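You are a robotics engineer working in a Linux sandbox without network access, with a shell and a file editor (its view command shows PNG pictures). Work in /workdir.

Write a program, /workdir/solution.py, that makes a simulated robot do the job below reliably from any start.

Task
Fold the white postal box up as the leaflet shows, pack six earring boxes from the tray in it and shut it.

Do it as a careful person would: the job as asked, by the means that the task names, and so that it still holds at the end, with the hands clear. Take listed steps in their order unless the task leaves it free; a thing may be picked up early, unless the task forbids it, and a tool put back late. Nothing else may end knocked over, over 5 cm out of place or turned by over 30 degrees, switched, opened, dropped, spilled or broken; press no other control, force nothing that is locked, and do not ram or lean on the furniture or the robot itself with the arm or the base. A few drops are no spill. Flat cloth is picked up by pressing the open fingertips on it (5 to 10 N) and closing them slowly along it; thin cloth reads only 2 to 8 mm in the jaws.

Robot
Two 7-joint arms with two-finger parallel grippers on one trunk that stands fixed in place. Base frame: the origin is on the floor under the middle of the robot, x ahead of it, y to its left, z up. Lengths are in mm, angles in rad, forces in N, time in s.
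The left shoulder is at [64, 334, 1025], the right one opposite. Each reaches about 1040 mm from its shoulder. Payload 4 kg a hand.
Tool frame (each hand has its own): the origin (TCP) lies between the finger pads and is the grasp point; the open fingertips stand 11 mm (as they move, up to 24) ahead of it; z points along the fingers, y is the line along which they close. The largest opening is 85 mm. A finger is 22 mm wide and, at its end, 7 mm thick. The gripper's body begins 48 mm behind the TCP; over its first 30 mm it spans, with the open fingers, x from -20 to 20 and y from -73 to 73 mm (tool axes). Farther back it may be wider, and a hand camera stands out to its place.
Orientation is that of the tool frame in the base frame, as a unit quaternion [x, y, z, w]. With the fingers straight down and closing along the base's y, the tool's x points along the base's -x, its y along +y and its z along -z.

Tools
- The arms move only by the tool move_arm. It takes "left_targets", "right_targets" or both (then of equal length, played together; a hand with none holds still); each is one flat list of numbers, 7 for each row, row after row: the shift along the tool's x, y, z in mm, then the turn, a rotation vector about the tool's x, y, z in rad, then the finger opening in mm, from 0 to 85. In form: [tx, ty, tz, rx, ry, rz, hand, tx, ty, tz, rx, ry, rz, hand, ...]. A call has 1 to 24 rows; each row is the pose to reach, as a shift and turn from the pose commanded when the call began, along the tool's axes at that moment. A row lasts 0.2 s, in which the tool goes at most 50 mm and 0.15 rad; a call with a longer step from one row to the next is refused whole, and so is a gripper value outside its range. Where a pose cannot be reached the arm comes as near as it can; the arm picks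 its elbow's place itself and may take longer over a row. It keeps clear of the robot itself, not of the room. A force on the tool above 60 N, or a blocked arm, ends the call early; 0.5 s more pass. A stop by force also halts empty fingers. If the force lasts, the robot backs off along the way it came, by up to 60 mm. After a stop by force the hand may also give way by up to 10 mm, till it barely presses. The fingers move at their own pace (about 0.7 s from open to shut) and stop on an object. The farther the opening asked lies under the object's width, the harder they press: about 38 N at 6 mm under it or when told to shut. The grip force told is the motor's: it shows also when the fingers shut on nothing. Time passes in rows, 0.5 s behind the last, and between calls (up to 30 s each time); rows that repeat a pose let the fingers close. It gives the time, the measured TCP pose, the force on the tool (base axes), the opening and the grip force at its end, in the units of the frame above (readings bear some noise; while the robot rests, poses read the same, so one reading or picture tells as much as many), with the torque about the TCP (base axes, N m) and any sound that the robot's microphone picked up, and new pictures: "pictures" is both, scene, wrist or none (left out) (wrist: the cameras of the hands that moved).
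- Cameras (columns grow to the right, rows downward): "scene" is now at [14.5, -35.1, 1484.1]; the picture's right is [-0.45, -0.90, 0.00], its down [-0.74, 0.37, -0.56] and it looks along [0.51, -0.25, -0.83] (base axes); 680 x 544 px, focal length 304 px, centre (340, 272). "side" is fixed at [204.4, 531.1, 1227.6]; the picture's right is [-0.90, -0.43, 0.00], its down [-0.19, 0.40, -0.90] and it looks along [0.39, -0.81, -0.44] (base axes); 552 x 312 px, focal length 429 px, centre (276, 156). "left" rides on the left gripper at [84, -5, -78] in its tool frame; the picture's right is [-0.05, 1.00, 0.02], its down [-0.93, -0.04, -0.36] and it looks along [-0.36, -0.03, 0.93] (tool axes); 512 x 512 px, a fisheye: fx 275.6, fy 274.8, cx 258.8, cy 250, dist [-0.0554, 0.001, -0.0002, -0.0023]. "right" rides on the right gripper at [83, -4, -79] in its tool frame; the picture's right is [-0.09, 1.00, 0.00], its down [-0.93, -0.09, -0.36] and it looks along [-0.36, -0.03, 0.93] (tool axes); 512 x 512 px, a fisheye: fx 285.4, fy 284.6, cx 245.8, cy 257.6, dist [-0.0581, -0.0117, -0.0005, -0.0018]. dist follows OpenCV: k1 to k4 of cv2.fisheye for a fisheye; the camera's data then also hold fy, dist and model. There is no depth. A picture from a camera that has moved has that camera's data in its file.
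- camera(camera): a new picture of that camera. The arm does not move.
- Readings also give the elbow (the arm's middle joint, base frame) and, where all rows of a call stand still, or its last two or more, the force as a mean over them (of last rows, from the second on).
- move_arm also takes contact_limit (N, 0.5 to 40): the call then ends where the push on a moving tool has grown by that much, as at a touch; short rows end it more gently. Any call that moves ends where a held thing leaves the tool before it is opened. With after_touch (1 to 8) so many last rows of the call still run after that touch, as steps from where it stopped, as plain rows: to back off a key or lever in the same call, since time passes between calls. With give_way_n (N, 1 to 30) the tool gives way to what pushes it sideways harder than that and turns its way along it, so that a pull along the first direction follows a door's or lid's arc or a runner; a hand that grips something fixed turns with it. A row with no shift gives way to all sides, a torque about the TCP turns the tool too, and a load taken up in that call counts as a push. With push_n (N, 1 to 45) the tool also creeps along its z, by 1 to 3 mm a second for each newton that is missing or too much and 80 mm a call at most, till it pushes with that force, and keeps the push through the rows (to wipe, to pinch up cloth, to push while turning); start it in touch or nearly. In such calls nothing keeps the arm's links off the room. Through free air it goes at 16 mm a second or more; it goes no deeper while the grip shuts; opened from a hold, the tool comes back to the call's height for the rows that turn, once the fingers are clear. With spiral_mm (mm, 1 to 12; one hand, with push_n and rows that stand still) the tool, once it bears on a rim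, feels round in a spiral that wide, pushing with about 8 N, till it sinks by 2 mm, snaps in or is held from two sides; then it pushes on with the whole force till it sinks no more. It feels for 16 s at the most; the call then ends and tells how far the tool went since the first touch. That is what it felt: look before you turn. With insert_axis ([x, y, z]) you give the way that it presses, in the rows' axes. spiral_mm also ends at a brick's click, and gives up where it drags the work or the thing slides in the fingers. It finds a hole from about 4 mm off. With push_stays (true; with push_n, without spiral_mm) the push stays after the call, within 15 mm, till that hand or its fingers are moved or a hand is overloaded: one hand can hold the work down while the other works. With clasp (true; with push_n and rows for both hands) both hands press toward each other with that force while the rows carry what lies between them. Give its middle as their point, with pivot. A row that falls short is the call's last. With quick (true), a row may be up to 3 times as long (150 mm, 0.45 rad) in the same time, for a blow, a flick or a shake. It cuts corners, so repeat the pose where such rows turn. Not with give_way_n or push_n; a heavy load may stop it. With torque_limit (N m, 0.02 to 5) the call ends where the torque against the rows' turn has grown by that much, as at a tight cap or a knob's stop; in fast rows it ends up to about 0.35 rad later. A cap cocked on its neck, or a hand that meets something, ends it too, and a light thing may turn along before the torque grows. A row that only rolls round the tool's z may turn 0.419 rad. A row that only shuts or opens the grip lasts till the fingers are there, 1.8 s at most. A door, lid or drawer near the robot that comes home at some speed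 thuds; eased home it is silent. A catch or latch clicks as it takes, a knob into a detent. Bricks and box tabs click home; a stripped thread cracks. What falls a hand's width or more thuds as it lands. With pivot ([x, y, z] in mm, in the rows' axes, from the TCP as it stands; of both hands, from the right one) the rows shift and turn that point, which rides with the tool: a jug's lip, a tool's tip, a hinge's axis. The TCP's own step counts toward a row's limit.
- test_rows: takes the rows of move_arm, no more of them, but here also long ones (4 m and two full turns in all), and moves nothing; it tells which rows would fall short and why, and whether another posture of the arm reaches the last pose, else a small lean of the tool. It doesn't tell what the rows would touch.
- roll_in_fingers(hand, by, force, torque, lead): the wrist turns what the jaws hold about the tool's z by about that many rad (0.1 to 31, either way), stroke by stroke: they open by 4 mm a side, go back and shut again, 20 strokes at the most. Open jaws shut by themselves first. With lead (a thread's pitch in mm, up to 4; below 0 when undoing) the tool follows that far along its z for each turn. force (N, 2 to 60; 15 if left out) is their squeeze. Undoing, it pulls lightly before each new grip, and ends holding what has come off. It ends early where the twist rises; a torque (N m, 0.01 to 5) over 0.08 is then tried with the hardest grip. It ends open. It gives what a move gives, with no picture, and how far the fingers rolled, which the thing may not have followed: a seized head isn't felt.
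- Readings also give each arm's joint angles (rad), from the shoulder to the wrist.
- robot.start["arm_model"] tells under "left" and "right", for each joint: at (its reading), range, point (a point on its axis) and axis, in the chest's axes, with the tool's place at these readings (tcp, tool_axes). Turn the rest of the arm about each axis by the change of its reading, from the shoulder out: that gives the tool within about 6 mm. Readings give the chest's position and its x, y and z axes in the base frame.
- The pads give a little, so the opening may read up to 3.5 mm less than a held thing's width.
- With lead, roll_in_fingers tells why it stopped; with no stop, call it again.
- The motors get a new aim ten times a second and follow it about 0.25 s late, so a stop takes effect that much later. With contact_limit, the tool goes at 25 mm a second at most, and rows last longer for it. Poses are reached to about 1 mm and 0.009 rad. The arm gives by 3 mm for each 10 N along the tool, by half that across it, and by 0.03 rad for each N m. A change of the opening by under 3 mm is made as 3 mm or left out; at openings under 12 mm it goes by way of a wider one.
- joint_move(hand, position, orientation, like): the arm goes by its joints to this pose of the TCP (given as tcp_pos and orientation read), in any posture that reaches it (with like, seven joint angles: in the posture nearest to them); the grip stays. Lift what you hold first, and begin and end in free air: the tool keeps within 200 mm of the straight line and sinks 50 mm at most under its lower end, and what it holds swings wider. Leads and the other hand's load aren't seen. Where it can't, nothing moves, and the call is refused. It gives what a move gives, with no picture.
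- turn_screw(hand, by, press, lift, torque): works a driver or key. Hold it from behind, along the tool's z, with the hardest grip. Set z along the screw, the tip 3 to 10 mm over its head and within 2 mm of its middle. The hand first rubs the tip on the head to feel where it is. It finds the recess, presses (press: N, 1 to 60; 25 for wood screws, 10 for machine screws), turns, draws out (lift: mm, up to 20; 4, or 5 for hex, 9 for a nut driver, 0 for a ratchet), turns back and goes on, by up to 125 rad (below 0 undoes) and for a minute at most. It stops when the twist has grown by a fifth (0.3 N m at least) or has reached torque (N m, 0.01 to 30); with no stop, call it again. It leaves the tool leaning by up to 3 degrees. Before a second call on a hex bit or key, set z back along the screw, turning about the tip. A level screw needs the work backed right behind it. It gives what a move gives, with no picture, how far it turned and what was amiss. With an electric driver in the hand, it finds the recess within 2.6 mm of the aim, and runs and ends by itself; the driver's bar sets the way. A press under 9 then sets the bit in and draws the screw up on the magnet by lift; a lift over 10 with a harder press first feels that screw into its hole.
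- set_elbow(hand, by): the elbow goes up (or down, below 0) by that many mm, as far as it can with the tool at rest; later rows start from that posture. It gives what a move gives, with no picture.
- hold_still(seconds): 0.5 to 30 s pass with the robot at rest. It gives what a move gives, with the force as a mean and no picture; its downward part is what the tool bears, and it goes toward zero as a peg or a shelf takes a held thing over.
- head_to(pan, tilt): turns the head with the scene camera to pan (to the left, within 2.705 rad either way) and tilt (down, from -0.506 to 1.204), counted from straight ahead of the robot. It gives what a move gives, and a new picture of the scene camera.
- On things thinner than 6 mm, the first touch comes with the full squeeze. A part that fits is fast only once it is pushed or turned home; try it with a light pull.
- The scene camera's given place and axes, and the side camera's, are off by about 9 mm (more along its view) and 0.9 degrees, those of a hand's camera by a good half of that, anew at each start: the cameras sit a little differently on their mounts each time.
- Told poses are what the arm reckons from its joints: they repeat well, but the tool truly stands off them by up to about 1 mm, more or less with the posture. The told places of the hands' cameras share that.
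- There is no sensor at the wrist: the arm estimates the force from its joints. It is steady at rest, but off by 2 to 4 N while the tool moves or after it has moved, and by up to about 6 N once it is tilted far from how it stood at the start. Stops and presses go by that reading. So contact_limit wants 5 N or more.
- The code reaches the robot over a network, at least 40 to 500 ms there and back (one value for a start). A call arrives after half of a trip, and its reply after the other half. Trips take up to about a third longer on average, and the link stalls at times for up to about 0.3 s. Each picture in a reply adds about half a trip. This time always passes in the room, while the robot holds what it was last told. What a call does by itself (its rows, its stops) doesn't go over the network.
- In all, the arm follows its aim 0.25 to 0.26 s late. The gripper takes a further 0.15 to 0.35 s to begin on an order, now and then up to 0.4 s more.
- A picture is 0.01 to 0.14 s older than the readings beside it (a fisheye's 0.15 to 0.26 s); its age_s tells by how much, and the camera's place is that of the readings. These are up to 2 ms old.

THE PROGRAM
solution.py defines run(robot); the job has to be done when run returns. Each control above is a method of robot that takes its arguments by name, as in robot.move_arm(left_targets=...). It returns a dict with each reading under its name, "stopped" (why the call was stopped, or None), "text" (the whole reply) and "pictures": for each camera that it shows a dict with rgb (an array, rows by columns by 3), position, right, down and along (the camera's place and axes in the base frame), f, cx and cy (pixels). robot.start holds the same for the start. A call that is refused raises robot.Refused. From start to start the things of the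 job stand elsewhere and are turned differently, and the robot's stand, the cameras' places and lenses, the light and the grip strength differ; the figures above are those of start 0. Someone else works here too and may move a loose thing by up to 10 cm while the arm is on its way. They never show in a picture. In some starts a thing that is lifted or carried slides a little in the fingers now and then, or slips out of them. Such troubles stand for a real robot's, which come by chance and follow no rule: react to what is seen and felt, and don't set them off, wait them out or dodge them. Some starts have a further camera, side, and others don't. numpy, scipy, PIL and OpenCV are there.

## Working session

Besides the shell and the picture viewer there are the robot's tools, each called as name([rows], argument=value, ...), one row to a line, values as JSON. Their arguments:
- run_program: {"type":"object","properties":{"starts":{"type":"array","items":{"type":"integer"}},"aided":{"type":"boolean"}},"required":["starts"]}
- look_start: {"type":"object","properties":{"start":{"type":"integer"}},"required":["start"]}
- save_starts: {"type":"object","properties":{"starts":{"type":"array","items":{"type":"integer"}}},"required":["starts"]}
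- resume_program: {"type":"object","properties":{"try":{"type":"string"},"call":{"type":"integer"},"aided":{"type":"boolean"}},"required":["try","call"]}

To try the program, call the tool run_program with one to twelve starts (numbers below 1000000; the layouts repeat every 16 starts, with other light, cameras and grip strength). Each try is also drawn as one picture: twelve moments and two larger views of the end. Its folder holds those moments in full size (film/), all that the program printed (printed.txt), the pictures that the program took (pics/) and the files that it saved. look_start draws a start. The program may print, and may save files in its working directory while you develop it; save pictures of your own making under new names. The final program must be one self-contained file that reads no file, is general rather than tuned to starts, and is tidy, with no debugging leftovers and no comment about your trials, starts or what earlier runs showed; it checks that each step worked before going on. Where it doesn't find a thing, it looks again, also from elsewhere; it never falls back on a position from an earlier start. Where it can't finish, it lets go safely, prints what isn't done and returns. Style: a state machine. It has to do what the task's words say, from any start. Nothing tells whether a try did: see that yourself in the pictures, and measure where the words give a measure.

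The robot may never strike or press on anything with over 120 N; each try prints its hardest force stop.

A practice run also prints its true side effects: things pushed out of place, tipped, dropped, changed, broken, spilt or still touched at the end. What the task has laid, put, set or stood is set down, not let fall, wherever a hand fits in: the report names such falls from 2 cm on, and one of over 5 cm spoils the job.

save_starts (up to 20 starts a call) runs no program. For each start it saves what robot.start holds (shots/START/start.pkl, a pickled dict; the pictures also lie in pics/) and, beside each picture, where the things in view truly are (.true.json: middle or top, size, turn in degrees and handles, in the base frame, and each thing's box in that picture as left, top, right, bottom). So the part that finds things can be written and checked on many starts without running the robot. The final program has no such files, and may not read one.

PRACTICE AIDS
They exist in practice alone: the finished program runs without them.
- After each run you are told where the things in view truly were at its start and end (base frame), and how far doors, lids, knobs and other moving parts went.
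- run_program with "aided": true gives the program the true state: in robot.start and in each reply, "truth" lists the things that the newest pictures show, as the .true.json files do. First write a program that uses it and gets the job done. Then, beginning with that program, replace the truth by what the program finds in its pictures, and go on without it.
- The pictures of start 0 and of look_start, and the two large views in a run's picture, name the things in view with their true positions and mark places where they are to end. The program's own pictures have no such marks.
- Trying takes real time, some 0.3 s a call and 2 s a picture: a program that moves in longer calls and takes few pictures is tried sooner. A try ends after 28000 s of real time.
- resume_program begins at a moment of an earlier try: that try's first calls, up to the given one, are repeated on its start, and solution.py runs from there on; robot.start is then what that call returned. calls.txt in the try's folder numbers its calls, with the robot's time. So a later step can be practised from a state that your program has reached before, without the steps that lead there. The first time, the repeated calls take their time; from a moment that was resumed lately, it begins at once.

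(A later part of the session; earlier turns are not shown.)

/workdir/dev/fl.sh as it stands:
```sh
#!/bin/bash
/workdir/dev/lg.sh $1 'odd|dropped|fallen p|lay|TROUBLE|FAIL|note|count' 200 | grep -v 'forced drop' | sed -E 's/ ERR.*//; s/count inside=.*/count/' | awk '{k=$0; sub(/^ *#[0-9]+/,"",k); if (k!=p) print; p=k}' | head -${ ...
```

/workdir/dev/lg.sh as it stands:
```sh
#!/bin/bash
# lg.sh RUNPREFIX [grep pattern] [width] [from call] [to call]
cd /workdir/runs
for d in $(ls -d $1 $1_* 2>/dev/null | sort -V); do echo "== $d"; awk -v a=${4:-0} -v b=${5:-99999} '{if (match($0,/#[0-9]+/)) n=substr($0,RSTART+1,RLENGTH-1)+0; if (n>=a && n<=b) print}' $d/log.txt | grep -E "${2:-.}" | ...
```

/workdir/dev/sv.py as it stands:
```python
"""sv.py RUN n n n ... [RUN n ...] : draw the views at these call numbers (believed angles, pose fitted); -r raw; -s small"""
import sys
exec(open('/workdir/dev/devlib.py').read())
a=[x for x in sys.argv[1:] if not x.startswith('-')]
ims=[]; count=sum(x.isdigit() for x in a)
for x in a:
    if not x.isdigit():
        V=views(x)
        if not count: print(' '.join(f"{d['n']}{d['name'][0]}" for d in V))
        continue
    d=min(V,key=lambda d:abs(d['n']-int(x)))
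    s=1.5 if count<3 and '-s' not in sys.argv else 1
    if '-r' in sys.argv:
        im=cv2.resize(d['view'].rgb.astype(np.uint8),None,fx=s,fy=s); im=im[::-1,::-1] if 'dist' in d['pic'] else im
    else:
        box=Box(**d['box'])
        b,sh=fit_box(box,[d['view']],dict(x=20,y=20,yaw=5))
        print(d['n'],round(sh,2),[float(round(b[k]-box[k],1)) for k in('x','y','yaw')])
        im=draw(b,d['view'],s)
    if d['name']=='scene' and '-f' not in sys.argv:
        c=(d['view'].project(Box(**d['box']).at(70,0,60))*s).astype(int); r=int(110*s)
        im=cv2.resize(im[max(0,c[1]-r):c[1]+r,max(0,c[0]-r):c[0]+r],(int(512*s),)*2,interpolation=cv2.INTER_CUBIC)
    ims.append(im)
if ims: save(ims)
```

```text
truly, at the end (base frame, mm): white postal box middle [449.0, -121.0, 732.0], turned -1.0 degrees; earring box middle [400.0, -91.0, 741.0], turned 179.0 degrees; white postal box inside top [449.0, -119.0, 733.0], turned -1.0 degrees; earring box middle [499.0, -94.0, 741.0], turned -92.0 degrees; earring box middle [448.0, -87.0, 741.0], turned -2.0 degrees; earring box middle [398.0, -135.0, 741.0], turned 88.0 degrees; earring box middle [498.0, -138.0, 741.0], turned 179.0 degrees; earring box middle [448.0, -144.0, 741.0], turned -93.0 degrees; white postal box lid middle [449.0, -113.0, 768.0], turned to 93.9 degrees (shut 90.0, open 0.0); white postal box wall top middle [447.0, -187.0, 769.0], turned to 90.3 degrees (shut 90.0, open 0.0); white postal box right lid wing middle [535.0, -118.0, 754.0], turned to 93.8 degrees (shut 90.0, open 0.0); white postal box back wall middle [451.0, -50.0, 750.0], turned to 86.6 degrees (shut 90.0, open 0.0); white postal box lid flap middle [447.0, -178.0, 753.0], turned to 85.2 degrees (shut 90.0, open 0.0); white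 postal box right back ear middle [520.0, -58.0, 750.0], turned to 94.7 degrees (shut 90.0, open 0.0); white postal box right side middle [540.0, -123.0, 750.0], turned to 90.8 degrees (shut 90.0, open 0.0); white postal box inner wall middle [447.0, -183.0, 751.0], turned to 88.6 degrees (shut 90.0, open 0.0)
truly, parts that move: white postal box right side turns from 90 (shut) to 0 (open) degrees: 0 at the start, 0 to 158.2 on the way, 90.8 at the end; white postal box right back ear turns from 90 (shut) to 0 (open) degrees: 0 at the start, -71.8 to 167.8 on the way, 94.7 at the end; white postal box right front ear turns from 90 (shut) to 0 (open) degrees: 0 at the start, -71.9 to 159.5 on the way, 89.5 at the end; white postal box back wall turns from 90 (shut) to 0 (open) degrees: -0 at the start, -0.4 to 91.2 on the way, 86.6 at the end; white postal box front wall turns from 90 (shut) to 0 (open) degrees: -0 at the start, -0 to 91.7 on the way, 89.1 at the end; white postal box right lid wing turns from 90 (shut) to 0 (open) degrees: 0 at the start, 0 to 157.3 on the way, 93.8 at the end; white postal box wall top turns from 90 (shut) to 0 (open) degrees: -0 at the start, -0 to 98.6 on the way, 90.3 at the end; white postal box left lid wing turns from 90 (shut) to 0 (open) degrees: 0 at the start, 0 to 163.4 on the way, 97.6 at the end
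place_case: forced drop
pick_case: the earring box is not between the fingers
place_case: forced drop
The box is folded, packed with six earring boxes and shut.

start 405: the program ran to its end; ended at 1532 s after 809 calls; force stops 0; side effects: none; picture: runs/088_start405/film.png
truly, at the start (base frame, mm): white postal box middle [524.0, -84.0, 734.0], turned -100.0 degrees; earring box middle [656.0, -356.0, 745.0], turned -78.0 degrees; white postal box inside top [526.0, -85.0, 736.0], turned -100.0 degrees; earring box middle [650.0, -285.0, 745.0], turned 166.0 degrees; earring box middle [580.0, -302.0, 745.0], turned -144.0 degrees; earring box middle [507.0, -340.0, 745.0], turned -140.0 degrees; earring box middle [583.0, -395.0, 745.0], turned 169.0 degrees; earring box middle [525.0, -401.0, 745.0], turned -113.0 degrees; white postal box inner wall middle [395.0, -62.0, 734.0], turned to 0.0 degrees (shut 90.0, open 0.0); white postal box wall top middle [416.0, -66.0, 734.0], turned to -0.0 degrees (shut 90.0, open 0.0); white postal box front wall middle [437.0, -70.0, 734.0], turned to -0.0 degrees (shut 90.0, open 0.0); white postal box left front ear middle [455.0, 39.0, 734.0], turned to 0.0 degrees (shut 90.0, open 0.0); white postal box right front ear middle [418.0, -178.0, 734.0], turned to 0.0 degrees (shut 90.0, open 0.0); white postal box left side middle [542.0, 24.0, 734.0], turned to 0.0 degrees (shut 90.0, open 0.0); spray bottle trigger middle [159.0, -696.0, 978.0], turned to -0.0 degrees (shut 0.0, open 20.0); white postal box right side middle [505.0, -193.0, 734.0], turned to 0.0 degrees (shut 90.0, open 0.0)
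truly, at the end (base frame, mm): white postal box middle [461.0, -75.0, 734.0], turned 0.0 degrees; earring box middle [408.0, -49.0, 744.0], turned -179.0 degrees; white postal box inside top [461.0, -73.0, 736.0], turned 0.0 degrees; earring box middle [510.0, -48.0, 744.0], turned 180.0 degrees; earring box middle [460.0, -44.0, 744.0], turned 90.0 degrees; earring box middle [410.0, -92.0, 744.0], turned -180.0 degrees; earring box middle [509.0, -95.0, 744.0], turned 179.0 degrees; earring box middle [460.0, -100.0, 744.0], turned 1.0 degrees; white postal box lid middle [461.0, -68.0, 772.0], turned to 93.0 degrees (shut 90.0, open 0.0); white postal box wall top middle [461.0, -141.0, 771.0], turned to 89.1 degrees (shut 90.0, open 0.0); white postal box lid flap middle [461.0, -133.0, 758.0], turned to 85.9 degrees (shut 90.0, open 0.0); white postal box inner wall middle [461.0, -137.0, 753.0], turned to 89.8 degrees (shut 90.0, open 0.0); white postal box left lid wing middle [375.0, -71.0, 758.0], turned to 96.0 degrees (shut 90.0, open 0.0); white postal box front wall middle [461.0, -144.0, 753.0], turned to 89.1 degrees (shut 90.0, open 0.0); white postal box back wall middle [461.0, -5.0, 753.0], turned to 86.5 degrees (shut 90.0, open 0.0); white postal box left side middle [369.0, -75.0, 753.0], turned to 90.2 degrees (shut 90.0, open 0.0)
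truly, parts that move: white postal box inner wall turns from 90 (shut) to 0 (open) degrees: 0 at the start, 0 to 100.5 on the way, 89.8 at the end; white postal box wall top turns from 90 (shut) to 0 (open) degrees: -0 at the start, -0 to 98.7 on the way, 89.1 at the end; white postal box front wall turns from 90 (shut) to 0 (open) degrees: -0 at the start, -0 to 91.7 on the way, 89.1 at the end; white postal box left front ear turns from 90 (shut) to 0 (open) degrees: 0 at the start, -60.5 to 162.8 on the way, 89.5 at the end; white postal box right front ear turns from 90 (shut) to 0 (open) degrees: 0 at the start, -28 to 157.9 on the way, 89.4 at the end; white postal box left side turns from 90 (shut) to 0 (open) degrees: 0 at the start, 0 to 154.7 on the way, 90.2 at the end; spray bottle trigger turns from 0 (shut) to 20 (open) degrees: -0 at the start, -0 to -0 on the way, -0 at the end; white postal box right side turns from 90 (shut) to 0 (open) degrees: 0 at the start, 0 to 146.1 on the way, 89 at the end
place_case: forced drop
recover: the box has moved
pick_case: something is in the way of the right hand
pick_case: something is in the way of the right hand
pick_case: something is in the way of the right hand
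place_case: forced drop
The box is folded, packed with six earring boxes and shut.

start 406: the program ran to its end; ended at 1303 s after 726 calls; force stops 0; side effects: none; picture: runs/088_start406/film.png
truly, at the start (base frame, mm): white postal box middle [444.0, -15.0, 736.0], turned -102.0 degrees; earring box middle [650.0, -321.0, 747.0], turned -96.0 degrees; white postal box inside top [446.0, -16.0, 738.0], turned -102.0 degrees; earring box middle [577.0, -262.0, 747.0], turned -82.0 degrees; earring box middle [653.0, -251.0, 747.0], turned -142.0 degrees; earring box middle [497.0, -304.0, 747.0], turned 122.0 degrees; earring box middle [526.0, -367.0, 747.0], turned -119.0 degrees; earring box middle [594.0, -353.0, 747.0], turned 123.0 degrees; white postal box front wall middle [358.0, 3.0, 736.0], turned to -0.0 degrees (shut 90.0, open 0.0); white postal box wall top middle [337.0, 7.0, 736.0], turned to -0.0 degrees (shut 90.0, open 0.0); white postal box inner wall middle [316.0, 12.0, 736.0], turned to 0.0 degrees (shut 90.0, open 0.0); white postal box right front ear middle [335.0, -105.0, 736.0], turned to 0.0 degrees (shut 90.0, open 0.0); white postal box right side middle [422.0, -123.0, 736.0], turned to 0.0 degrees (shut 90.0, open 0.0); white postal box left front ear middle [380.0, 110.0, 736.0], turned to 0.0 degrees (shut 90.0, open 0.0); white postal box left side middle [467.0, 92.0, 736.0], turned to 0.0 degrees (shut 90.0, open 0.0); white postal box back wall middle [530.0, -33.0, 736.0], turned to -0.0 degrees (shut 90.0, open 0.0)
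truly, at the end (base frame, mm): white postal box middle [444.0, -94.0, 736.0], turned 0.0 degrees; earring box middle [393.0, -66.0, 746.0], turned -90.0 degrees; white postal box inside top [444.0, -92.0, 738.0], turned 0.0 degrees; earring box middle [494.0, -64.0, 746.0], turned -90.0 degrees; earring box middle [441.0, -119.0, 746.0], turned 1.0 degrees; earring box middle [393.0, -113.0, 746.0], turned 0.0 degrees; earring box middle [493.0, -110.0, 746.0], turned -90.0 degrees; earring box middle [443.0, -62.0, 746.0], turned 90.0 degrees; white postal box lid middle [444.0, -87.0, 772.0], turned to 94.2 degrees (shut 90.0, open 0.0); white postal box wall top middle [444.0, -160.0, 773.0], turned to 88.9 degrees (shut 90.0, open 0.0); white postal box lid flap middle [444.0, -152.0, 757.0], turned to 84.9 degrees (shut 90.0, open 0.0); white postal box right lid wing middle [530.0, -89.0, 759.0], turned to 94.9 degrees (shut 90.0, open 0.0); white postal box inner wall middle [444.0, -156.0, 755.0], turned to 90.0 degrees (shut 90.0, open 0.0); white postal box front wall middle [444.0, -163.0, 755.0], turned to 89.1 degrees (shut 90.0, open 0.0); white postal box right side middle [535.0, -94.0, 755.0], turned to 90.9 degrees (shut 90.0, open 0.0); white postal box back wall middle [444.0, -24.0, 755.0], turned to 86.6 degrees (shut 90.0, open 0.0)
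truly, parts that move: white postal box front wall turns from 90 (shut) to 0 (open) degrees: -0 at the start, -0 to 91.7 on the way, 89.1 at the end; white postal box wall top turns from 90 (shut) to 0 (open) degrees: -0 at the start, -0 to 98.5 on the way, 88.9 at the end; white postal box inner wall turns from 90 (shut) to 0 (open) degrees: 0 at the start, 0 to 108.9 on the way, 90 at the end; white postal box right front ear turns from 90 (shut) to 0 (open) degrees: 0 at the start, -71.9 to 162.5 on the way, 89.5 at the end; white postal box right side turns from 90 (shut) to 0 (open) degrees: 0 at the start, 0 to 158.3 on the way, 90.9 at the end; white postal box left front ear turns from 90 (shut) to 0 (open) degrees: 0 at the start, -69.7 to 161.5 on the way, 89.5 at the end; white postal box left side turns from 90 (shut) to 0 (open) degrees: 0 at the start, 0 to 157.6 on the way, 90.3 at the end; white postal box back wall turns from 90 (shut) to 0 (open) degrees: -0 at the start, -0.2 to 91.2 on the way, 86.6 at the end
place_case: forced drop
place_case: forced drop
The box is folded, packed with six earring boxes and shut.

start 407: the program ran to its end; ended at 1405 s after 765 calls; force stops 0; side effects: none; picture: runs/088_start407/film.png
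truly, at the start (base frame, mm): white postal box middle [608.0, -100.0, 734.0], turned 5.0 degrees; earring box middle [533.0, -395.0, 744.0], turned 91.0 degrees; white postal box inside top [607.0, -98.0, 735.0], turned 5.0 degrees; earring box middle [530.0, -317.0, 744.0], turned -156.0 degrees; earring box middle [599.0, -316.0, 744.0], turned -173.0 degrees; earring box middle [590.0, -392.0, 744.0], turned 79.0 degrees; earring box middle [684.0, -392.0, 744.0], turned 172.0 degrees; earring box middle [656.0, -300.0, 744.0], turned 166.0 degrees; white postal box left back ear middle [491.0, -23.0, 734.0], turned to 0.0 degrees (shut 90.0, open 0.0); white postal box left lid wing middle [492.0, 63.0, 734.0], turned to 0.0 degrees (shut 90.0, open 0.0); white postal box left side middle [498.0, -110.0, 734.0], turned to 0.0 degrees (shut 90.0, open 0.0); spray bottle middle [177.0, -689.0, 887.0], turned 153.0 degrees; white postal box back wall middle [600.0, -13.0, 734.0], turned to -0.0 degrees (shut 90.0, open 0.0); white postal box lid middle [593.0, 70.0, 734.0], turned to -0.0 degrees (shut 90.0, open 0.0); tray middle [604.0, -344.0, 738.0], turned 90.0 degrees; white postal box left front ear middle [506.0, -198.0, 734.0], turned to 0.0 degrees (shut 90.0, open 0.0)
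truly, at the end (base frame, mm): white postal box middle [537.0, -44.0, 734.0], turned -12.0 degrees; earring box middle [492.0, -5.0, 743.0], turned 78.0 degrees; white postal box inside top [538.0, -43.0, 735.0], turned -12.0 degrees; earring box middle [591.0, -26.0, 743.0], turned 78.0 degrees; earring box middle [485.0, -46.0, 743.0], turned 77.0 degrees; earring box middle [582.0, -73.0, 743.0], turned 167.0 degrees; earring box middle [530.0, -68.0, 743.0], turned 78.0 degrees; earring box middle [541.0, -12.0, 743.0], turned 78.0 degrees; white postal box wall top middle [524.0, -109.0, 771.0], turned to 85.6 degrees (shut 90.0, open 0.0); white postal box lid middle [539.0, -38.0, 770.0], turned to 93.2 degrees (shut 90.0, open 0.0); white postal box lid flap middle [526.0, -101.0, 756.0], turned to 86.0 degrees (shut 90.0, open 0.0); white postal box inner wall middle [525.0, -105.0, 753.0], turned to 93.2 degrees (shut 90.0, open 0.0); white postal box front wall middle [523.0, -112.0, 753.0], turned to 89.2 degrees (shut 90.0, open 0.0); white postal box left front ear middle [457.0, -95.0, 752.0], turned to 89.5 degrees (shut 90.0, open 0.0); white postal box right front ear middle [592.0, -123.0, 753.0], turned to 89.4 degrees (shut 90.0, open 0.0); white postal box left lid wing middle [454.0, -23.0, 757.0], turned to 95.6 degrees (shut 90.0, open 0.0)
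truly, parts that move: white postal box left back ear turns from 90 (shut) to 0 (open) degrees: 0 at the start, -63.5 to 167.4 on the way, 98.9 at the end; white postal box left lid wing turns from 90 (shut) to 0 (open) degrees: 0 at the start, 0 to 160.1 on the way, 95.6 at the end; white postal box left side turns from 90 (shut) to 0 (open) degrees: 0 at the start, 0 to 155.7 on the way, 90.1 at the end; white postal box back wall turns from 90 (shut) to 0 (open) degrees: -0 at the start, -0.2 to 91.2 on the way, 87.7 at the end; white postal box lid turns from 90 (shut) to 0 (open) degrees: -0 at the start, -0 to 93.2 on the way, 93.2 at the end; white postal box left front ear turns from 90 (shut) to 0 (open) degrees: 0 at the start, -63.6 to 163.2 on the way, 89.5 at the end; white postal box lid flap turns from 90 (shut) to 0 (open) degrees: 0 at the start, 0 to 101.2 on the way, 86 at the end; white postal box right lid wing turns from 90 (shut) to 0 (open) degrees: 0 at the start, 0 to 158.4 on the way, 94.4 at the end
place_case: forced drop
place_case: the earring box has slipped out
place_case: forced drop
The box is folded, packed with six earring boxes and shut.

start 408: the program ran to its end; ended at 1348 s after 719 calls; force stops 0; side effects: none; picture: runs/088_start408/film.png
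truly, at the start (base frame, mm): white postal box middle [513.0, -67.0, 735.0], turned -105.0 degrees; earring box middle [539.0, -295.0, 746.0], turned -64.0 degrees; white postal box inside top [515.0, -67.0, 737.0], turned -105.0 degrees; earring box middle [672.0, -381.0, 746.0], turned -88.0 degrees; earring box middle [608.0, -366.0, 746.0], turned 10.0 degrees; earring box middle [599.0, -297.0, 746.0], turned 29.0 degrees; earring box middle [692.0, -311.0, 746.0], turned -168.0 degrees; earring box middle [540.0, -363.0, 746.0], turned 76.0 degrees; white postal box inner wall middle [387.0, -34.0, 735.0], turned to 0.0 degrees (shut 90.0, open 0.0); white postal box wall top middle [407.0, -39.0, 735.0], turned to -0.0 degrees (shut 90.0, open 0.0); white postal box front wall middle [428.0, -45.0, 735.0], turned to -0.0 degrees (shut 90.0, open 0.0); white postal box right front ear middle [400.0, -151.0, 735.0], turned to 0.0 degrees (shut 90.0, open 0.0); white postal box left front ear middle [456.0, 62.0, 735.0], turned to 0.0 degrees (shut 90.0, open 0.0); white postal box right side middle [486.0, -174.0, 735.0], turned to 0.0 degrees (shut 90.0, open 0.0); white postal box left side middle [541.0, 40.0, 735.0], turned to 0.0 degrees (shut 90.0, open 0.0); tray middle [604.0, -342.0, 739.0], turned -100.0 degrees
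truly, at the end (base frame, mm): white postal box middle [453.0, -57.0, 735.0], turned -2.0 degrees; earring box middle [403.0, -28.0, 745.0], turned 178.0 degrees; white postal box inside top [453.0, -55.0, 737.0], turned -2.0 degrees; earring box middle [504.0, -31.0, 745.0], turned -3.0 degrees; earring box middle [502.0, -75.0, 745.0], turned 178.0 degrees; earring box middle [402.0, -70.0, 745.0], turned 87.0 degrees; earring box middle [453.0, -82.0, 745.0], turned -91.0 degrees; earring box middle [453.0, -25.0, 745.0], turned -92.0 degrees; white postal box lid middle [453.0, -50.0, 771.0], turned to 94.7 degrees (shut 90.0, open 0.0); white postal box wall top middle [451.0, -123.0, 772.0], turned to 91.8 degrees (shut 90.0, open 0.0); white postal box lid flap middle [451.0, -115.0, 755.0], turned to 84.5 degrees (shut 90.0, open 0.0); white postal box right lid wing middle [539.0, -55.0, 757.0], turned to 94.8 degrees (shut 90.0, open 0.0); white postal box inner wall middle [451.0, -119.0, 754.0], turned to 87.1 degrees (shut 90.0, open 0.0); white postal box front wall middle [450.0, -126.0, 754.0], turned to 89.2 degrees (shut 90.0, open 0.0); white postal box right side middle [545.0, -60.0, 754.0], turned to 89.6 degrees (shut 90.0, open 0.0); white postal box right front ear middle [519.0, -125.0, 754.0], turned to 89.4 degrees (shut 90.0, open 0.0)
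truly, parts that move: white postal box inner wall turns from 90 (shut) to 0 (open) degrees: 0 at the start, 0 to 109.1 on the way, 87.1 at the end; white postal box wall top turns from 90 (shut) to 0 (open) degrees: -0 at the start, -0 to 98.4 on the way, 91.8 at the end; white postal box front wall turns from 90 (shut) to 0 (open) degrees: -0 at the start, -0 to 91.5 on the way, 89.2 at the end; white postal box right front ear turns from 90 (shut) to 0 (open) degrees: 0 at the start, -31.5 to 154.8 on the way, 89.4 at the end; white postal box left front ear turns from 90 (shut) to 0 (open) degrees: 0 at the start, -52.8 to 159.2 on the way, 89.5 at the end; white postal box right side turns from 90 (shut) to 0 (open) degrees: 0 at the start, 0 to 147.1 on the way, 89.6 at the end; white postal box left side turns from 90 (shut) to 0 (open) degrees: 0 at the start, 0 to 152.5 on the way, 90.3 at the end; white postal box left back ear turns from 90 (shut) to 0 (open) degrees: 0 at the start, -52.8 to 169.4 on the way, 100.4 at the end
place_case: forced drop
place_case: forced drop
The box is folded, packed with six earring boxes and shut.

start 409: the program ran to its end; ended at 1426 s after 720 calls; force stops 0; side effects: none; picture: runs/088_start409/film.png
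truly, at the start (base frame, mm): white postal box middle [399.0, -124.0, 739.0], turned -85.0 degrees; earring box middle [609.0, -399.0, 749.0], turned -91.0 degrees; white postal box inside top [401.0, -124.0, 740.0], turned -85.0 degrees; earring box middle [536.0, -335.0, 749.0], turned -132.0 degrees; earring box middle [605.0, -335.0, 749.0], turned 27.0 degrees; earring box middle [534.0, -401.0, 749.0], turned -85.0 degrees; earring box middle [456.0, -336.0, 749.0], turned -53.0 degrees; earring box middle [473.0, -401.0, 749.0], turned -110.0 degrees; white postal box left side middle [390.0, -14.0, 739.0], turned to 0.0 degrees (shut 90.0, open 0.0); tray middle [540.0, -371.0, 743.0], turned 97.0 degrees; white postal box left front ear middle [302.0, -22.0, 739.0], turned to 0.0 degrees (shut 90.0, open 0.0); spray bottle middle [172.0, -736.0, 892.0], turned 88.0 degrees; white postal box left back ear middle [477.0, -8.0, 739.0], turned to 0.0 degrees (shut 90.0, open 0.0); spray bottle trigger middle [171.0, -772.0, 982.0], turned to -0.0 degrees (shut 0.0, open 20.0); white postal box front wall middle [312.0, -132.0, 739.0], turned to -0.0 degrees (shut 90.0, open 0.0); white postal box wall top middle [290.0, -134.0, 739.0], turned to -0.0 degrees (shut 90.0, open 0.0)
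truly, at the end (base frame, mm): white postal box middle [444.0, -98.0, 739.0], turned -1.0 degrees; earring box middle [394.0, -71.0, 748.0], turned 178.0 degrees; white postal box inside top [444.0, -97.0, 740.0], turned -1.0 degrees; earring box middle [494.0, -71.0, 748.0], turned -1.0 degrees; earring box middle [443.0, -67.0, 748.0], turned -92.0 degrees; earring box middle [394.0, -114.0, 748.0], turned 178.0 degrees; earring box middle [493.0, -116.0, 748.0], turned -92.0 degrees; earring box middle [444.0, -124.0, 748.0], turned -92.0 degrees; white postal box lid middle [444.0, -91.0, 775.0], turned to 94.3 degrees (shut 90.0, open 0.0); white postal box wall top middle [442.0, -164.0, 776.0], turned to 88.2 degrees (shut 90.0, open 0.0); white postal box lid flap middle [443.0, -156.0, 760.0], turned to 84.7 degrees (shut 90.0, open 0.0); white postal box inner wall middle [442.0, -161.0, 758.0], turned to 90.7 degrees (shut 90.0, open 0.0); white postal box left lid wing middle [359.0, -92.0, 761.0], turned to 97.2 degrees (shut 90.0, open 0.0); white postal box back wall middle [445.0, -28.0, 757.0], turned to 86.3 degrees (shut 90.0, open 0.0); white postal box front wall middle [442.0, -168.0, 757.0], turned to 89.1 degrees (shut 90.0, open 0.0); white postal box left side middle [353.0, -97.0, 757.0], turned to 91.0 degrees (shut 90.0, open 0.0)
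truly, parts that move: white postal box left side turns from 90 (shut) to 0 (open) degrees: 0 at the start, 0 to 158.1 on the way, 91 at the end; white postal box left front ear turns from 90 (shut) to 0 (open) degrees: 0 at the start, -71.3 to 161.1 on the way, 89.5 at the end; white postal box left back ear turns from 90 (shut) to 0 (open) degrees: 0 at the start, -71.3 to 168 on the way, 98.6 at the end; spray bottle trigger turns from 0 (shut) to 20 (open) degrees: -0 at the start, -0 to -0 on the way, -0 at the end; white postal box front wall turns from 90 (shut) to 0 (open) degrees: -0 at the start, -0 to 91.5 on the way, 89.1 at the end; white postal box wall top turns from 90 (shut) to 0 (open) degrees: -0 at the start, -0 to 98.6 on the way, 88.2 at the end; white postal box right side turns from 90 (shut) to 0 (open) degrees: 0 at the start, 0 to 146.8 on the way, 89.5 at the end; white postal box right front ear turns from 90 (shut) to 0 (open) degrees: 0 at the start, -30.2 to 156.2 on the way, 89.4 at the end
place_case: forced drop
place_case: forced drop
The box is folded, packed with six earring boxes and shut.

start 410: the program ran to its end; ended at 1358 s after 736 calls; force stops 0; side effects: none; picture: runs/088_start410/film.png
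truly, at the start (base frame, mm): white postal box middle [464.0, -1.0, 736.0], turned -97.0 degrees; earring box middle [616.0, -268.0, 746.0], turned 30.0 degrees; white postal box inside top [465.0, -1.0, 737.0], turned -97.0 degrees; earring box middle [453.0, -209.0, 746.0], turned -98.0 degrees; earring box middle [524.0, -275.0, 746.0], turned -109.0 degrees; earring box middle [456.0, -270.0, 746.0], turned 163.0 degrees; earring box middle [545.0, -211.0, 746.0], turned 162.0 degrees; earring box middle [621.0, -201.0, 746.0], turned 23.0 degrees; white postal box front wall middle [376.0, 10.0, 736.0], turned to -0.0 degrees (shut 90.0, open 0.0); white postal box wall top middle [355.0, 12.0, 736.0], turned to -0.0 degrees (shut 90.0, open 0.0); white postal box inner wall middle [333.0, 15.0, 736.0], turned to 0.0 degrees (shut 90.0, open 0.0); white postal box left front ear middle [389.0, 119.0, 736.0], turned to 0.0 degrees (shut 90.0, open 0.0); white postal box right front ear middle [362.0, -99.0, 736.0], turned to 0.0 degrees (shut 90.0, open 0.0); white postal box left side middle [477.0, 108.0, 736.0], turned to 0.0 degrees (shut 90.0, open 0.0); white postal box right side middle [450.0, -111.0, 736.0], turned to 0.0 degrees (shut 90.0, open 0.0); tray middle [539.0, -234.0, 740.0], turned -92.0 degrees
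truly, at the end (base frame, mm): white postal box middle [450.0, -40.0, 736.0], turned 0.0 degrees; earring box middle [398.0, -10.0, 745.0], turned 90.0 degrees; white postal box inside top [450.0, -38.0, 737.0], turned 0.0 degrees; earring box middle [499.0, -11.0, 745.0], turned -90.0 degrees; earring box middle [447.0, -64.0, 745.0], turned -179.0 degrees; earring box middle [400.0, -57.0, 745.0], turned -90.0 degrees; earring box middle [499.0, -57.0, 745.0], turned 90.0 degrees; earring box middle [448.0, -7.0, 745.0], turned -90.0 degrees; white postal box lid middle [450.0, -32.0, 774.0], turned to 92.9 degrees (shut 90.0, open 0.0); white postal box wall top middle [450.0, -106.0, 773.0], turned to 89.9 degrees (shut 90.0, open 0.0); white postal box lid flap middle [450.0, -97.0, 760.0], turned to 85.9 degrees (shut 90.0, open 0.0); white postal box inner wall middle [450.0, -102.0, 755.0], turned to 89.0 degrees (shut 90.0, open 0.0); white postal box front wall middle [450.0, -109.0, 755.0], turned to 89.1 degrees (shut 90.0, open 0.0); white postal box left lid wing middle [365.0, -35.0, 760.0], turned to 96.7 degrees (shut 90.0, open 0.0); white postal box left front ear middle [382.0, -106.0, 754.0], turned to 89.5 degrees (shut 90.0, open 0.0); white postal box right lid wing middle [536.0, -35.0, 760.0], turned to 95.6 degrees (shut 90.0, open 0.0)
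truly, parts that move: white postal box front wall turns from 90 (shut) to 0 (open) degrees: -0 at the start, -0 to 91.5 on the way, 89.1 at the end; white postal box wall top turns from 90 (shut) to 0 (open) degrees: -0 at the start, -0 to 98.7 on the way, 89.9 at the end; white postal box inner wall turns from 90 (shut) to 0 (open) degrees: 0 at the start, 0 to 108.8 on the way, 89 at the end; white postal box left front ear turns from 90 (shut) to 0 (open) degrees: 0 at the start, -67.9 to 159.9 on the way, 89.5 at the end; white postal box right front ear turns from 90 (shut) to 0 (open) degrees: 0 at the start, -42.4 to 158.1 on the way, 89.5 at the end; white postal box left side turns from 90 (shut) to 0 (open) degrees: 0 at the start, 0 to 157.1 on the way, 90.3 at the end; white postal box right side turns from 90 (shut) to 0 (open) degrees: 0 at the start, 0 to 149.8 on the way, 90.6 at the end; white postal box left back ear turns from 90 (shut) to 0 (open) degrees: 0 at the start, -67.9 to 171.4 on the way, 101.9 at the end
place_case: forced drop
place_case: forced drop
The box is folded, packed with six earring boxes and shut.
```

```bash
cd /workdir/dev; for s in 317 405 407 400 404; do ./fl.sh 088_start$s 70 | grep -vE '5[2-6]\], [01]\)\]$' | cut -c1-200; done; cd ../runs; grep -c "limit\|out of reach" 088_*/log.txt
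```

```text
== 088_start317
 #44 note: ['right hand out of reach, approached as far as the arm can: row 1']
 #72 note: ['left hand out of reach, approached as far as the arm can: row 1']
 #194 note: ['stopped in row 5 (right hand): the held thing left the tool; the commanded pose is now the measured one']
 #207 note: ['heard: click, click']
 #236 note: ['right hand out of reach, approached as far as the arm can: row 1']
#361 count
#394 count
#422 count
#437 dropped kind=box a=20
 #448 odd [([20, 41, 27], 0)]
#460 fallen point=[19.2 24.3 20 ] middle=[20.9 42 28.5] tilt=4.9 misfit=0.05
#466 lay tilt=4.5 at=[450 -203.7]
#490 fallen point=[-148 -1 20] middle=[-148.3 -0.6 8.9] tilt=2.4 misfit=0.09
#493 count
#523 count
#551 count
#581 count
#598 dropped kind=box a=14
 #609 odd [([23, 2, 20], 21)]
#621 fallen point=[23.7 2.7 20 ] middle=[22.6 1.6 20.5] tilt=20.2 misfit=0.03
#628 lay tilt=19.1 at=[450.4 -203.7]
#652 fallen point=[-149 -2 20] middle=[-148.9 -1.6 8.3] tilt=0.49 misfit=0.09
#655 count
 #670 note: ['stopped in row 9 (right hand): the held thing left the tool; the commanded pose is now the measured one']
#671 TROUBLE text=the earring box has slipped out
#711 fallen point=[-7.2 49.9 20 ] middle=[-9.9 50.5 17.4] tilt=23 misfit=0.59
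#711 TROUBLE text=it is not clear how the fallen earring box lies
#733 fallen point=[-5.7 -45 20 ] middle=[-9.4 -46.2 20.2] tilt=8.3 misfit=0.63
#733 TROUBLE text=it is not clear how the fallen earring box lies
#740 count
#769 count
== 088_start405
 #44 note: ['right hand out of reach, approached as far as the arm can: row 1']
 #87 note: ['left hand out of reach, approached as far as the arm can: row 1']
 #192 note: ['stopped in row 6 (right hand): the held thing left the tool; the commanded pose is now the measured one']
 #198 note: ['stopped in row 4 (right hand): the held thing left the tool; the commanded pose is now the measured one']
 #206 note: ['heard: click, click']
 #234 note: ['right hand out of reach, approached as far as the arm can: row 1']
#360 count
#393 count
#422 count
#439 dropped kind=box a=20
#451 TROUBLE text=the box has moved
#474 fallen point=[-102.5 -30 20 ] middle=[-98.3 -8.6 9.2] tilt=3.4 misfit=0.05
#477 count
#507 count
#536 count
#565 count
#580 TROUBLE text=something is in the way of the right hand
#589 count
#598 TROUBLE text=something is in the way of the right hand
#621 fallen point=[-98.1 -10.1 20 ] middle=[-97.7 -10.1 8.1] tilt=0.18 misfit=0.06
#624 count
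#633 TROUBLE text=something is in the way of the right hand
#656 fallen point=[-98.4 -10.4 20 ] middle=[-97.8 -10.2 8 ] tilt=0.00 misfit=0.06
#659 count
#675 dropped kind=box a=14
 #686 odd [([27, 5, 20], 19)]
#698 fallen point=[26.6 4.8 20 ] middle=[26.1 5.5 20.3] tilt=22.6 misfit=0.02
#704 lay tilt=-19.7 at=[389.1 -100.7]
#728 fallen point=[-151.9 -0.7 20 ] middle=[-151.6 -1.1 8.1] tilt=0.13 misfit=0.09
#731 count
#761 count
== 088_start407
 #44 note: ['right hand out of reach, approached as far as the arm can: row 1']
 #86 note: ['left hand out of reach, approached as far as the arm can: row 1']
 #206 note: ['heard: click, click']
 #234 note: ['right hand out of reach, approached as far as the arm can: row 1']
#362 count
#395 count
#423 count
#440 dropped kind=box a=20
 #451 odd [([21, 42, 27], 0)]
#463 fallen point=[19.1 22.4 20 ] middle=[21.1 42.7 28.6] tilt=1.49 misfit=0.04
#468 lay tilt=-1.43 at=[507.5 -191.6]
#494 fallen point=[-147.8 -0.6 20 ] middle=[-148 -0.1 8.9] tilt=2.2 misfit=0.09
#497 count
 #512 note: ['stopped in row 3 (right hand): the held thing left the tool; the commanded pose is now the measured one']
#514 TROUBLE text=the earring box has slipped out
#537 fallen point=[-151 1.5 20 ] middle=[-152.4 0.6 8.2] tilt=0.26 misfit=0.10
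#540 count
#568 count
#603 count
#630 count
#646 dropped kind=box a=14
 #657 odd [([22, 4, 20], 18)]
#669 fallen point=[23 3 20] middle=[22.4 4.1 20.4] tilt=21.4 misfit=0.03
#676 lay tilt=-16.3 at=[508.1 -191.6]
#698 fallen point=[-150.4 -3.1 20 ] middle=[-150.3 -2.6 8.9] tilt=2.3 misfit=0.09
#701 count
#729 count
== 088_start400
 #45 note: ['right hand out of reach, approached as far as the arm can: row 1']
 #87 note: ['left hand out of reach, approached as far as the arm can: row 1']
 #205 note: ['stopped in row 4 (right hand): the held thing left the tool; the commanded pose is now the measured one']
 #218 note: ['heard: click, click']
 #247 note: ['right hand out of reach, approached as far as the arm can: row 1']
#385 count
#418 count
#447 count
#464 dropped kind=box a=20
 #475 odd [([22, 40, 28], 0)]
#487 fallen point=[19.4 21.8 20 ] middle=[21.6 41.1 29.1] tilt=6.2 misfit=0.04
#492 lay tilt=5.1 at=[367 -264.3]
#514 fallen point=[-149 79 20] middle=[-149.4 79.4 8.4] tilt=0.83 misfit=0.04
#517 count
#546 count
#576 count
#593 TROUBLE text=the earring box is not between the fingers
#601 count
#629 count
#651 dropped kind=box a=14
 #662 odd [([21, 3, 20], 18)]
#674 fallen point=[22.2 1.1 20 ] middle=[21.5 3.3 21.7] tilt=22.7 misfit=0.04
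#680 lay tilt=-17.4 at=[366.9 -264.3]
#702 fallen point=[-151 78 20] middle=[-151.3 78.2 8 ] tilt=0.09 misfit=0.05
#705 count
#733 count
== 088_start404
 #44 note: ['right hand out of reach, approached as far as the arm can: row 1']
 #116 note: ['left hand out of reach, approached as far as the arm can: row 1']
 #193 note: ['stopped in row 6 (right hand): the held thing left the tool; the commanded pose is now the measured one']
 #196 note: ['stopped in row 4 (right hand): the held thing left the tool; the commanded pose is now the measured one']
 #209 note: ['heard: click, click']
 #237 note: ['right hand out of reach, approached as far as the arm can: row 1']
#363 count
#394 count
#422 count
#438 dropped kind=box a=20
 #449 odd [([23, 38, 27], 0)]
#461 fallen point=[24.6 21 20 ] middle=[23.9 39.4 28.3] tilt=4.8 misfit=0.04
#467 lay tilt=4.8 at=[395.1 -270.3]
#489 fallen point=[-148 48 20] middle=[-148.4 48 8 ] tilt=0.18 misfit=0.12
#492 count
#520 count
#548 count
#577 count
#594 TROUBLE text=the earring box is not between the fingers
#602 count
#617 dropped kind=box a=14
 #628 odd [([25, 3, 19], 27)]
#640 fallen point=[25.9 2.2 20 ] middle=[25.5 2.6 18.3] tilt=23 misfit=0.03
#647 lay tilt=-22.4 at=[395.7 -270.3]
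#670 fallen point=[-150 49 20] middle=[-150.6 49.1 8 ] tilt=0.11 misfit=0.11
#673 count
#703 count
088_start317/log.txt:6
088_start400/log.txt:14
088_start401/log.txt:24
088_start402/log.txt:8
088_start403/log.txt:9
088_start404/log.txt:17
088_start405/log.txt:6
088_start406/log.txt:18
088_start407/log.txt:16
088_start408/log.txt:6
088_start409/log.txt:6
088_start410/log.txt:8
```

```bash
cd /workdir/dev; ./lg.sh 088_start317 'elbow|hold ' 210 | head -16; ./lg.sh 088 'note' 190 | grep -v "heard\|contact" | head -30
```

```text
== 088_start317
#43 elbow at=[258.1 -161 1355 ] | r [-39.4 40.4 13.2] e=[-0.3 0.3 0.2] f=[-0.3 0.4 -1.9] g=0
#44 elbow at=[275 -194 1360.3] q=[0.6 0.6 0.2 2.1 -1.2 0.3 -0.9] | r [-39.4 39.2 13.2] e=[0.8 0.2 0.2] f=[-0.2 0.8 -1.5] g=0
#47 hold | r [-38.5 39.8 5.9] e=[0 0 0] f=[-4.1 -3.9 41.4] g=0
#71 elbow at=[315.9 84.1 1251 ] | l [39.7 -39.9 12.7] e=[-0.1 -0.1 -0.3] f=[1.2 2.2 -0.2] g=0
#72 elbow at=[338.9 150 1284 ] q=[0.6 0.9 0.4 1.5 -0.8 1 -1.4] | l [39.6 -39.7 13 ] e=[-0.3 -0.1 -0 ] f=[0.6 0.9 0.1] g=0
#75 hold | l [38.9 -40 5.4] e=[0 0 0] f=[1.4 7.9 41 ] g=0 || {x=483 y=-15 yaw=83}
#100 elbow at=[311.1 177.9 1326.9] | l [49.9 0.1 12.8] e=[-0.1 -0.1 -0.2] f=[0.8 1.1 0 ] g=0
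#101 elbow at=[309.9 177.1 1327 ] q=[0.6 0.8 0.3 1.8 -0.9 0.7 -1.2] | l [50 0.3 12.6] e=[-0.3 0.1 -0.4] f=[0.2 1.1 -1 ] g=0
#104 hold | l [49.3 -0.3 5.8] e=[0 0 0] f=[-3.1 8.2 40 ] g=0 || {y=-18}
#155 elbow at=[292.9 175 1339 ] | l [49.8 0.2 12.7] e=[-0.2 -0.2 -0.3] f=[0.5 1.5 -0.5] g=0
#156 elbow at=[292.9 175 1339 ] q=[0.6 0.7 0.2 1.9 -0.9 0.6 -1.3] | l [49.8 0.3 12.7] e=[-0.3 -0.2 -0.3] f=[0.6 1.4 -0.4] g=0
#159 hold | l [49 0 5.6] e=[0 0 0] f=[-1.7 7.8 40.4] g=0 || {y=-40}
#179 elbow at=[293.1 175.8 1339.2] | l [49.7 0.1 12.6] e=[-0.1 -0.3 -0.4] f=[-0.4 0.4 -1.1] g=0
#180 elbow at=[293.1 175.8 1339.2] q=[0.6 0.7 0.2 1.9 -0.9 0.6 -1.3] | l [49.3 0 13.1] e=[-0 -0.7 0.1] f=[-0.1 0.9 -0.9] g=0
#183 hold | l [48.7 -0.7 5.6] e=[0 0 0] f=[-4.6 6.7 42 ] g=0 || {x=450 y=-41}
== 088_start317
 #44 note: ['right hand out of reach, approached as far as the arm can: row 1']
 #72 note: ['left hand out of reach, approached as far as the arm can: row 1']
 #101 note: ['left hand out of reach, approached as far as the arm can: row 1']
 #156 note: ['left hand out of reach, approached as far as the arm can: row 1']
 #180 note: ['left hand out of reach, approached as far as the arm can: row 1']
 #194 note: ['stopped in row 5 (right hand): the held thing left the tool; the commanded pose is now the measured one']
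 #236 note: ['right hand out of reach, approached as far as the arm can: row 1']
 #670 note: ['stopped in row 9 (right hand): the held thing left the tool; the commanded pose is now the measured one']
== 088_start400
 #45 note: ['right hand out of reach, approached as far as the arm can: row 1']
 #87 note: ['left hand out of reach, approached as far as the arm can: row 1']
 #127 note: ['left hand out of reach, approached as far as the arm can: row 1']
 #169 note: ['left hand out of reach, approached as far as the arm can: row 1']
 #192 note: ['left hand out of reach, approached as far as the arm can: row 1']
 #205 note: ['stopped in row 4 (right hand): the held thing left the tool; the commanded pose is now the measured one']
 #247 note: ['right hand out of reach, approached as far as the arm can: row 1']
== 088_start401
 #45 note: ['right hand out of reach, approached as far as the arm can: row 1']
 #88 note: ['left hand out of reach, approached as far as the arm can: row 1']
 #117 note: ['left hand out of reach, approached as far as the arm can: row 1']
 #157 note: ['left hand out of reach, approached as far as the arm can: row 1']
 #181 note: ['left hand out of reach, approached as far as the arm can: row 1']
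 #194 note: ['stopped in row 6 (right hand): the held thing left the tool; the commanded pose is now the measured one']
 #196 note: ['stopped in row 6 (right hand): the held thing left the tool; the commanded pose is now the measured one']
 #236 note: ['right hand out of reach, approached as far as the arm can: row 1']
== 088_start402
 #44 note: ['right hand out of reach, approached as far as the arm can: row 1']
 #85 note: ['left hand out of reach, approached as far as the arm can: row 1']
 #125 note: ['left hand out of reach, approached as far as the arm can: row 1']
```

```bash
cd /workdir/dev; ./lg.sh 088_start405 'case |ground|gripped|TROUBLE|note' 190 565 675; ./lg.sh 088_start400 'case |ground|gripped|TROUBLE|note' 190 576 620;  ./lg.sh 088_start404 'case |ground|gripped|TROUBLE|note' 190 577 617; ./lg.sh 088 'limit|out of reach.*\(' 170 | awk '/^==/{n=0} n++<5'
```

```text
== 088_start405
#579 case grip=[415.3 -56.5 -63 ] case=[415.3 -56.6 26.3] misfit=0.13 ERR -1.9,-0.7,0.3
#580 TROUBLE text=something is in the way of the right hand ERR -1.9,-0.7,0.3 || {tip=1}
#586 STATE name=pick_case Q [0.7 0.2 1.1 1.8 -0.2 1.3 -0.7] [1 0.4 1.5 1.8 -0.4 1.3 -0.4] ERR 1.4,-1.5,1
#597 case grip=[415 -56.5 -61.4] case=[415.1 -57.4 29.8] misfit=0.14 ERR -1.9,-0.2,0.4
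#598 TROUBLE text=something is in the way of the right hand ERR -1.9,-1.2,-0.6 || {y=44 yaw=71}
#621 STATE name=pick_case Q [0.7 0.2 1.1 1.8 -0.2 1.3 -0.7] [1.9 0.6 1.5 2.2 -0.6 1.1 -0.8] ERR 0.7,-3.9,-0.1
#632 case grip=[415.4 -56.3 -62.5] case=[415.1 -56.3 26.3] misfit=0.14 ERR -1,-0.4,-0.6
#633 TROUBLE text=something is in the way of the right hand ERR -1,-1.4,-0.6 || {y=45}
#656 STATE name=pick_case Q [0.7 0.2 1.1 1.8 -0.2 1.3 -0.7] [1.9 0.6 1.6 2.2 -0.7 1.1 -0.8] ERR 0.7,-5,-0.1
#666 case grip=[415.2 -56.2 27.4] case=[415.9 -56.3 26.9] misfit=0.19 ERR -0.7,-0.5,-0.4
#670 ground | r [-101.9 -13.7 0 ] e=[0.1 0.1 3 ] f=[-2.2 -1.2 7.8] g=50.8 || {x=438 y=46}
#672 gripped force=9.9 | r [-102 -13.9 1.8] e=[0.2 -0.1 0.2] f=[-0.3 0.1 0.1] g=39.2
#672 STATE name=place_case Q [0.7 0.2 1.1 1.8 -0.2 1.3 -0.7] [1.1 0.9 0.8 1.9 -0.8 0.8 0.6] ERR -1.7,-1.5,-0.4
#675 TROUBLE text=forced drop ERR -1.7,-1.5,-0.4
== 088_start400
#584 case grip=[367.7 -264.7 0.2] case=[368.5 -264.3 0.6] misfit=0.15 ERR -0.9,-0.4,0.2
#587 ground | r [-149.1 78.2 0.5] e=[0.3 -0.3 2.9] f=[-0.9 0.2 7.9] g=50.4
#589 gripped force=0.00 | r [-149.6 78.2 1.6] e=[0.3 -0.8 -0.5] f=[0.3 -0.8 -1.1] g=36.1
#592 gripped force=0.10 | r [-149.8 78.4 12.5] e=[0.1 -1 -0 ] f=[0.8 -0.4 -2 ] g=36.1
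#593 TROUBLE text=the earring box is not between the fingers ERR -0.9,-0.4,0.2
#598 STATE name=pick_case Q [0.7 0.2 1.1 1.8 -0.2 1.3 -0.6] [0.8 0.2 1.2 1.8 -0.2 1.3 -0.6] ERR -0.1,-0.3,0.3
#609 case grip=[319.4 -226.8 -86.8] case=[318.4 -228.3 3.4] misfit=0.15 ERR -1.2,-0.4,0.3
#612 ground | r [-113.5 127.7 0.2] e=[0 0 2.9] f=[0.2 -1.2 10.7] g=50.1
#614 gripped force=11.4 | r [-113.6 127.7 1.9] e=[0 -0.1 0.1] f=[0.3 -0.7 -0.6] g=39.2
#614 STATE name=place_case Q [0.7 0.2 1.1 1.8 -0.2 1.3 -0.6] [0.7 0.6 0.5 2.4 -0.9 0.3 -1 ] ERR -1.2,-0.4,0.3
== 088_start404
#585 case grip=[397.6 -267.7 2.1] case=[397.6 -267.8 2 ] misfit=0.19 ERR -0.2,0.1,-0.3
#588 ground | r [-148.4 47.7 0.4] e=[0.1 0.2 2.9] f=[-0.2 0.6 7.6] g=50.4
#590 gripped force=0.10 | r [-148.6 46.5 1.5] e=[1.2 -0 -0.5] f=[0.9 1.5 -1.1] g=36.1
#593 gripped force=0.20 | r [-148.4 47 12.4] e=[0.8 0.2 -0.1] f=[0 2 -2.5] g=36.1
#594 TROUBLE text=the earring box is not between the fingers ERR -0.2,0.1,-0.3
#599 STATE name=pick_case Q [0.8 0.2 1.1 1.8 -0.2 1.3 -0.6] [0.9 0.3 1.3 1.8 -0.3 1.3 -0.5] ERR 0.1,-1.5,-0.3
#609 case grip=[451.4 -232.8 -85.1] case=[452.3 -235.1 7.6] misfit=0.17 ERR -0.3,-0.5,-0.4
#612 ground | r [-113.5 -5.9 0 ] e=[0 0.6 2.8] f=[0.9 1.8 6.8] g=50.8
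#614 gripped force=15.3 | r [-113.6 -5.6 1.8] e=[-0.2 0.5 0.2] f=[2.3 1.3 -1.5] g=39.1
#614 STATE name=place_case Q [0.8 0.2 1.1 1.8 -0.2 1.3 -0.6] [0.8 0.9 0.9 2 -1 0.8 -0.7] ERR -0.3,-0.5,-0.4
#617 TROUBLE text=forced drop ERR -0.3,-0.5,-0.4
== 088_start317
== 088_start400
 #512 limit right [1.1 -0.3 0.8 2.4 0.2 0.9 -1.3]
 #610 limit right [0.8 0.5 0.6 2.4 -0.8 0.4 -1.1]
 #611 limit right [0.7 0.6 0.4 2.4 -0.9 0.3 -1 ]
 #612 limit right [0.7 0.6 0.4 2.4 -0.9 0.3 -1 ]
== 088_start401
 #500 limit right [1.1 -0.3 0.7 2.5 0.3 0.9 -1.3]
 #666 limit right [1.2 -0.1 0.5 2.4 0.1 0.8 0.1]
 #675 limit right [2.2 0.3 2.5 2.5 -0.3 0.9 -0.3]
 #689 limit right [2.9 -0.6 2.6 2.3 0.8 0.4 -2.6]
== 088_start402
 #640 limit right [-0.4 0.7 -0.4 2.4 -1.3 0.5 2.9]
 #641 limit right [-0.4 0.7 -0.4 2.3 -1.3 0.5 2.9]
== 088_start403
 #683 limit right [-0.7 1.1 -1.2 2.4 -1.4 -0.2 2.9]
 #692 limit right [-0.7 1.1 -1.2 2.4 -1.5 -0.2 3 ]
 #700 limit right [-0.9 0.2 -0.9 1.7 -3 -1.3 2.1]
== 088_start404
 #715 limit right [-0.3 0.7 -0.1 2.3 -1.2 0.8 3 ]
 #716 limit right [-0.3 0.7 -0.1 2.3 -1.2 0.8 3 ]
 #717 limit right [-0.6 1 -0.6 2.3 -1.3 0.3 3 ]
 #718 limit right [-0.6 1 -0.7 2.3 -1.3 0.3 3 ]
== 088_start405
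== 088_start406
 #656 limit right [1.9 0.2 2 2.4 -0.2 0.8 -0.5]
 #699 limit right [-0.2 0.6 0 2.3 -1.2 0.9 2.9]
 #702 limit right [-0.2 0.7 0 2.3 -1.2 0.8 3 ]
 #703 limit right [-0.6 1 -0.7 2.3 -1.3 0.2 3 ]
== 088_start407
 #741 limit right [-0.4 0.8 -0.6 2.3 -1.6 0.3 3 ]
 #742 limit right [0.1 0.8 -0.1 2.2 -1.9 0.7 3.1]
 #743 limit right [0.1 0.8 -0.1 2.2 -1.9 0.7 3.1]
 #744 limit right [0.1 0.8 -0.1 2.2 -1.9 0.7 3 ]
== 088_start408
== 088_start409
== 088_start410
 #500 limit right [1.2 -0.2 0.6 2.5 0.1 0.8 -1.5]
 #664 limit right [1.5 -0.3 0.9 2.5 0.2 0.9 -1.6]
```

```bash
cd /tmp; python3 /workdir/dev/sv.py 088_start405 578 088_start400 585 088_start404 586 -r
```

```text
(no output)
```

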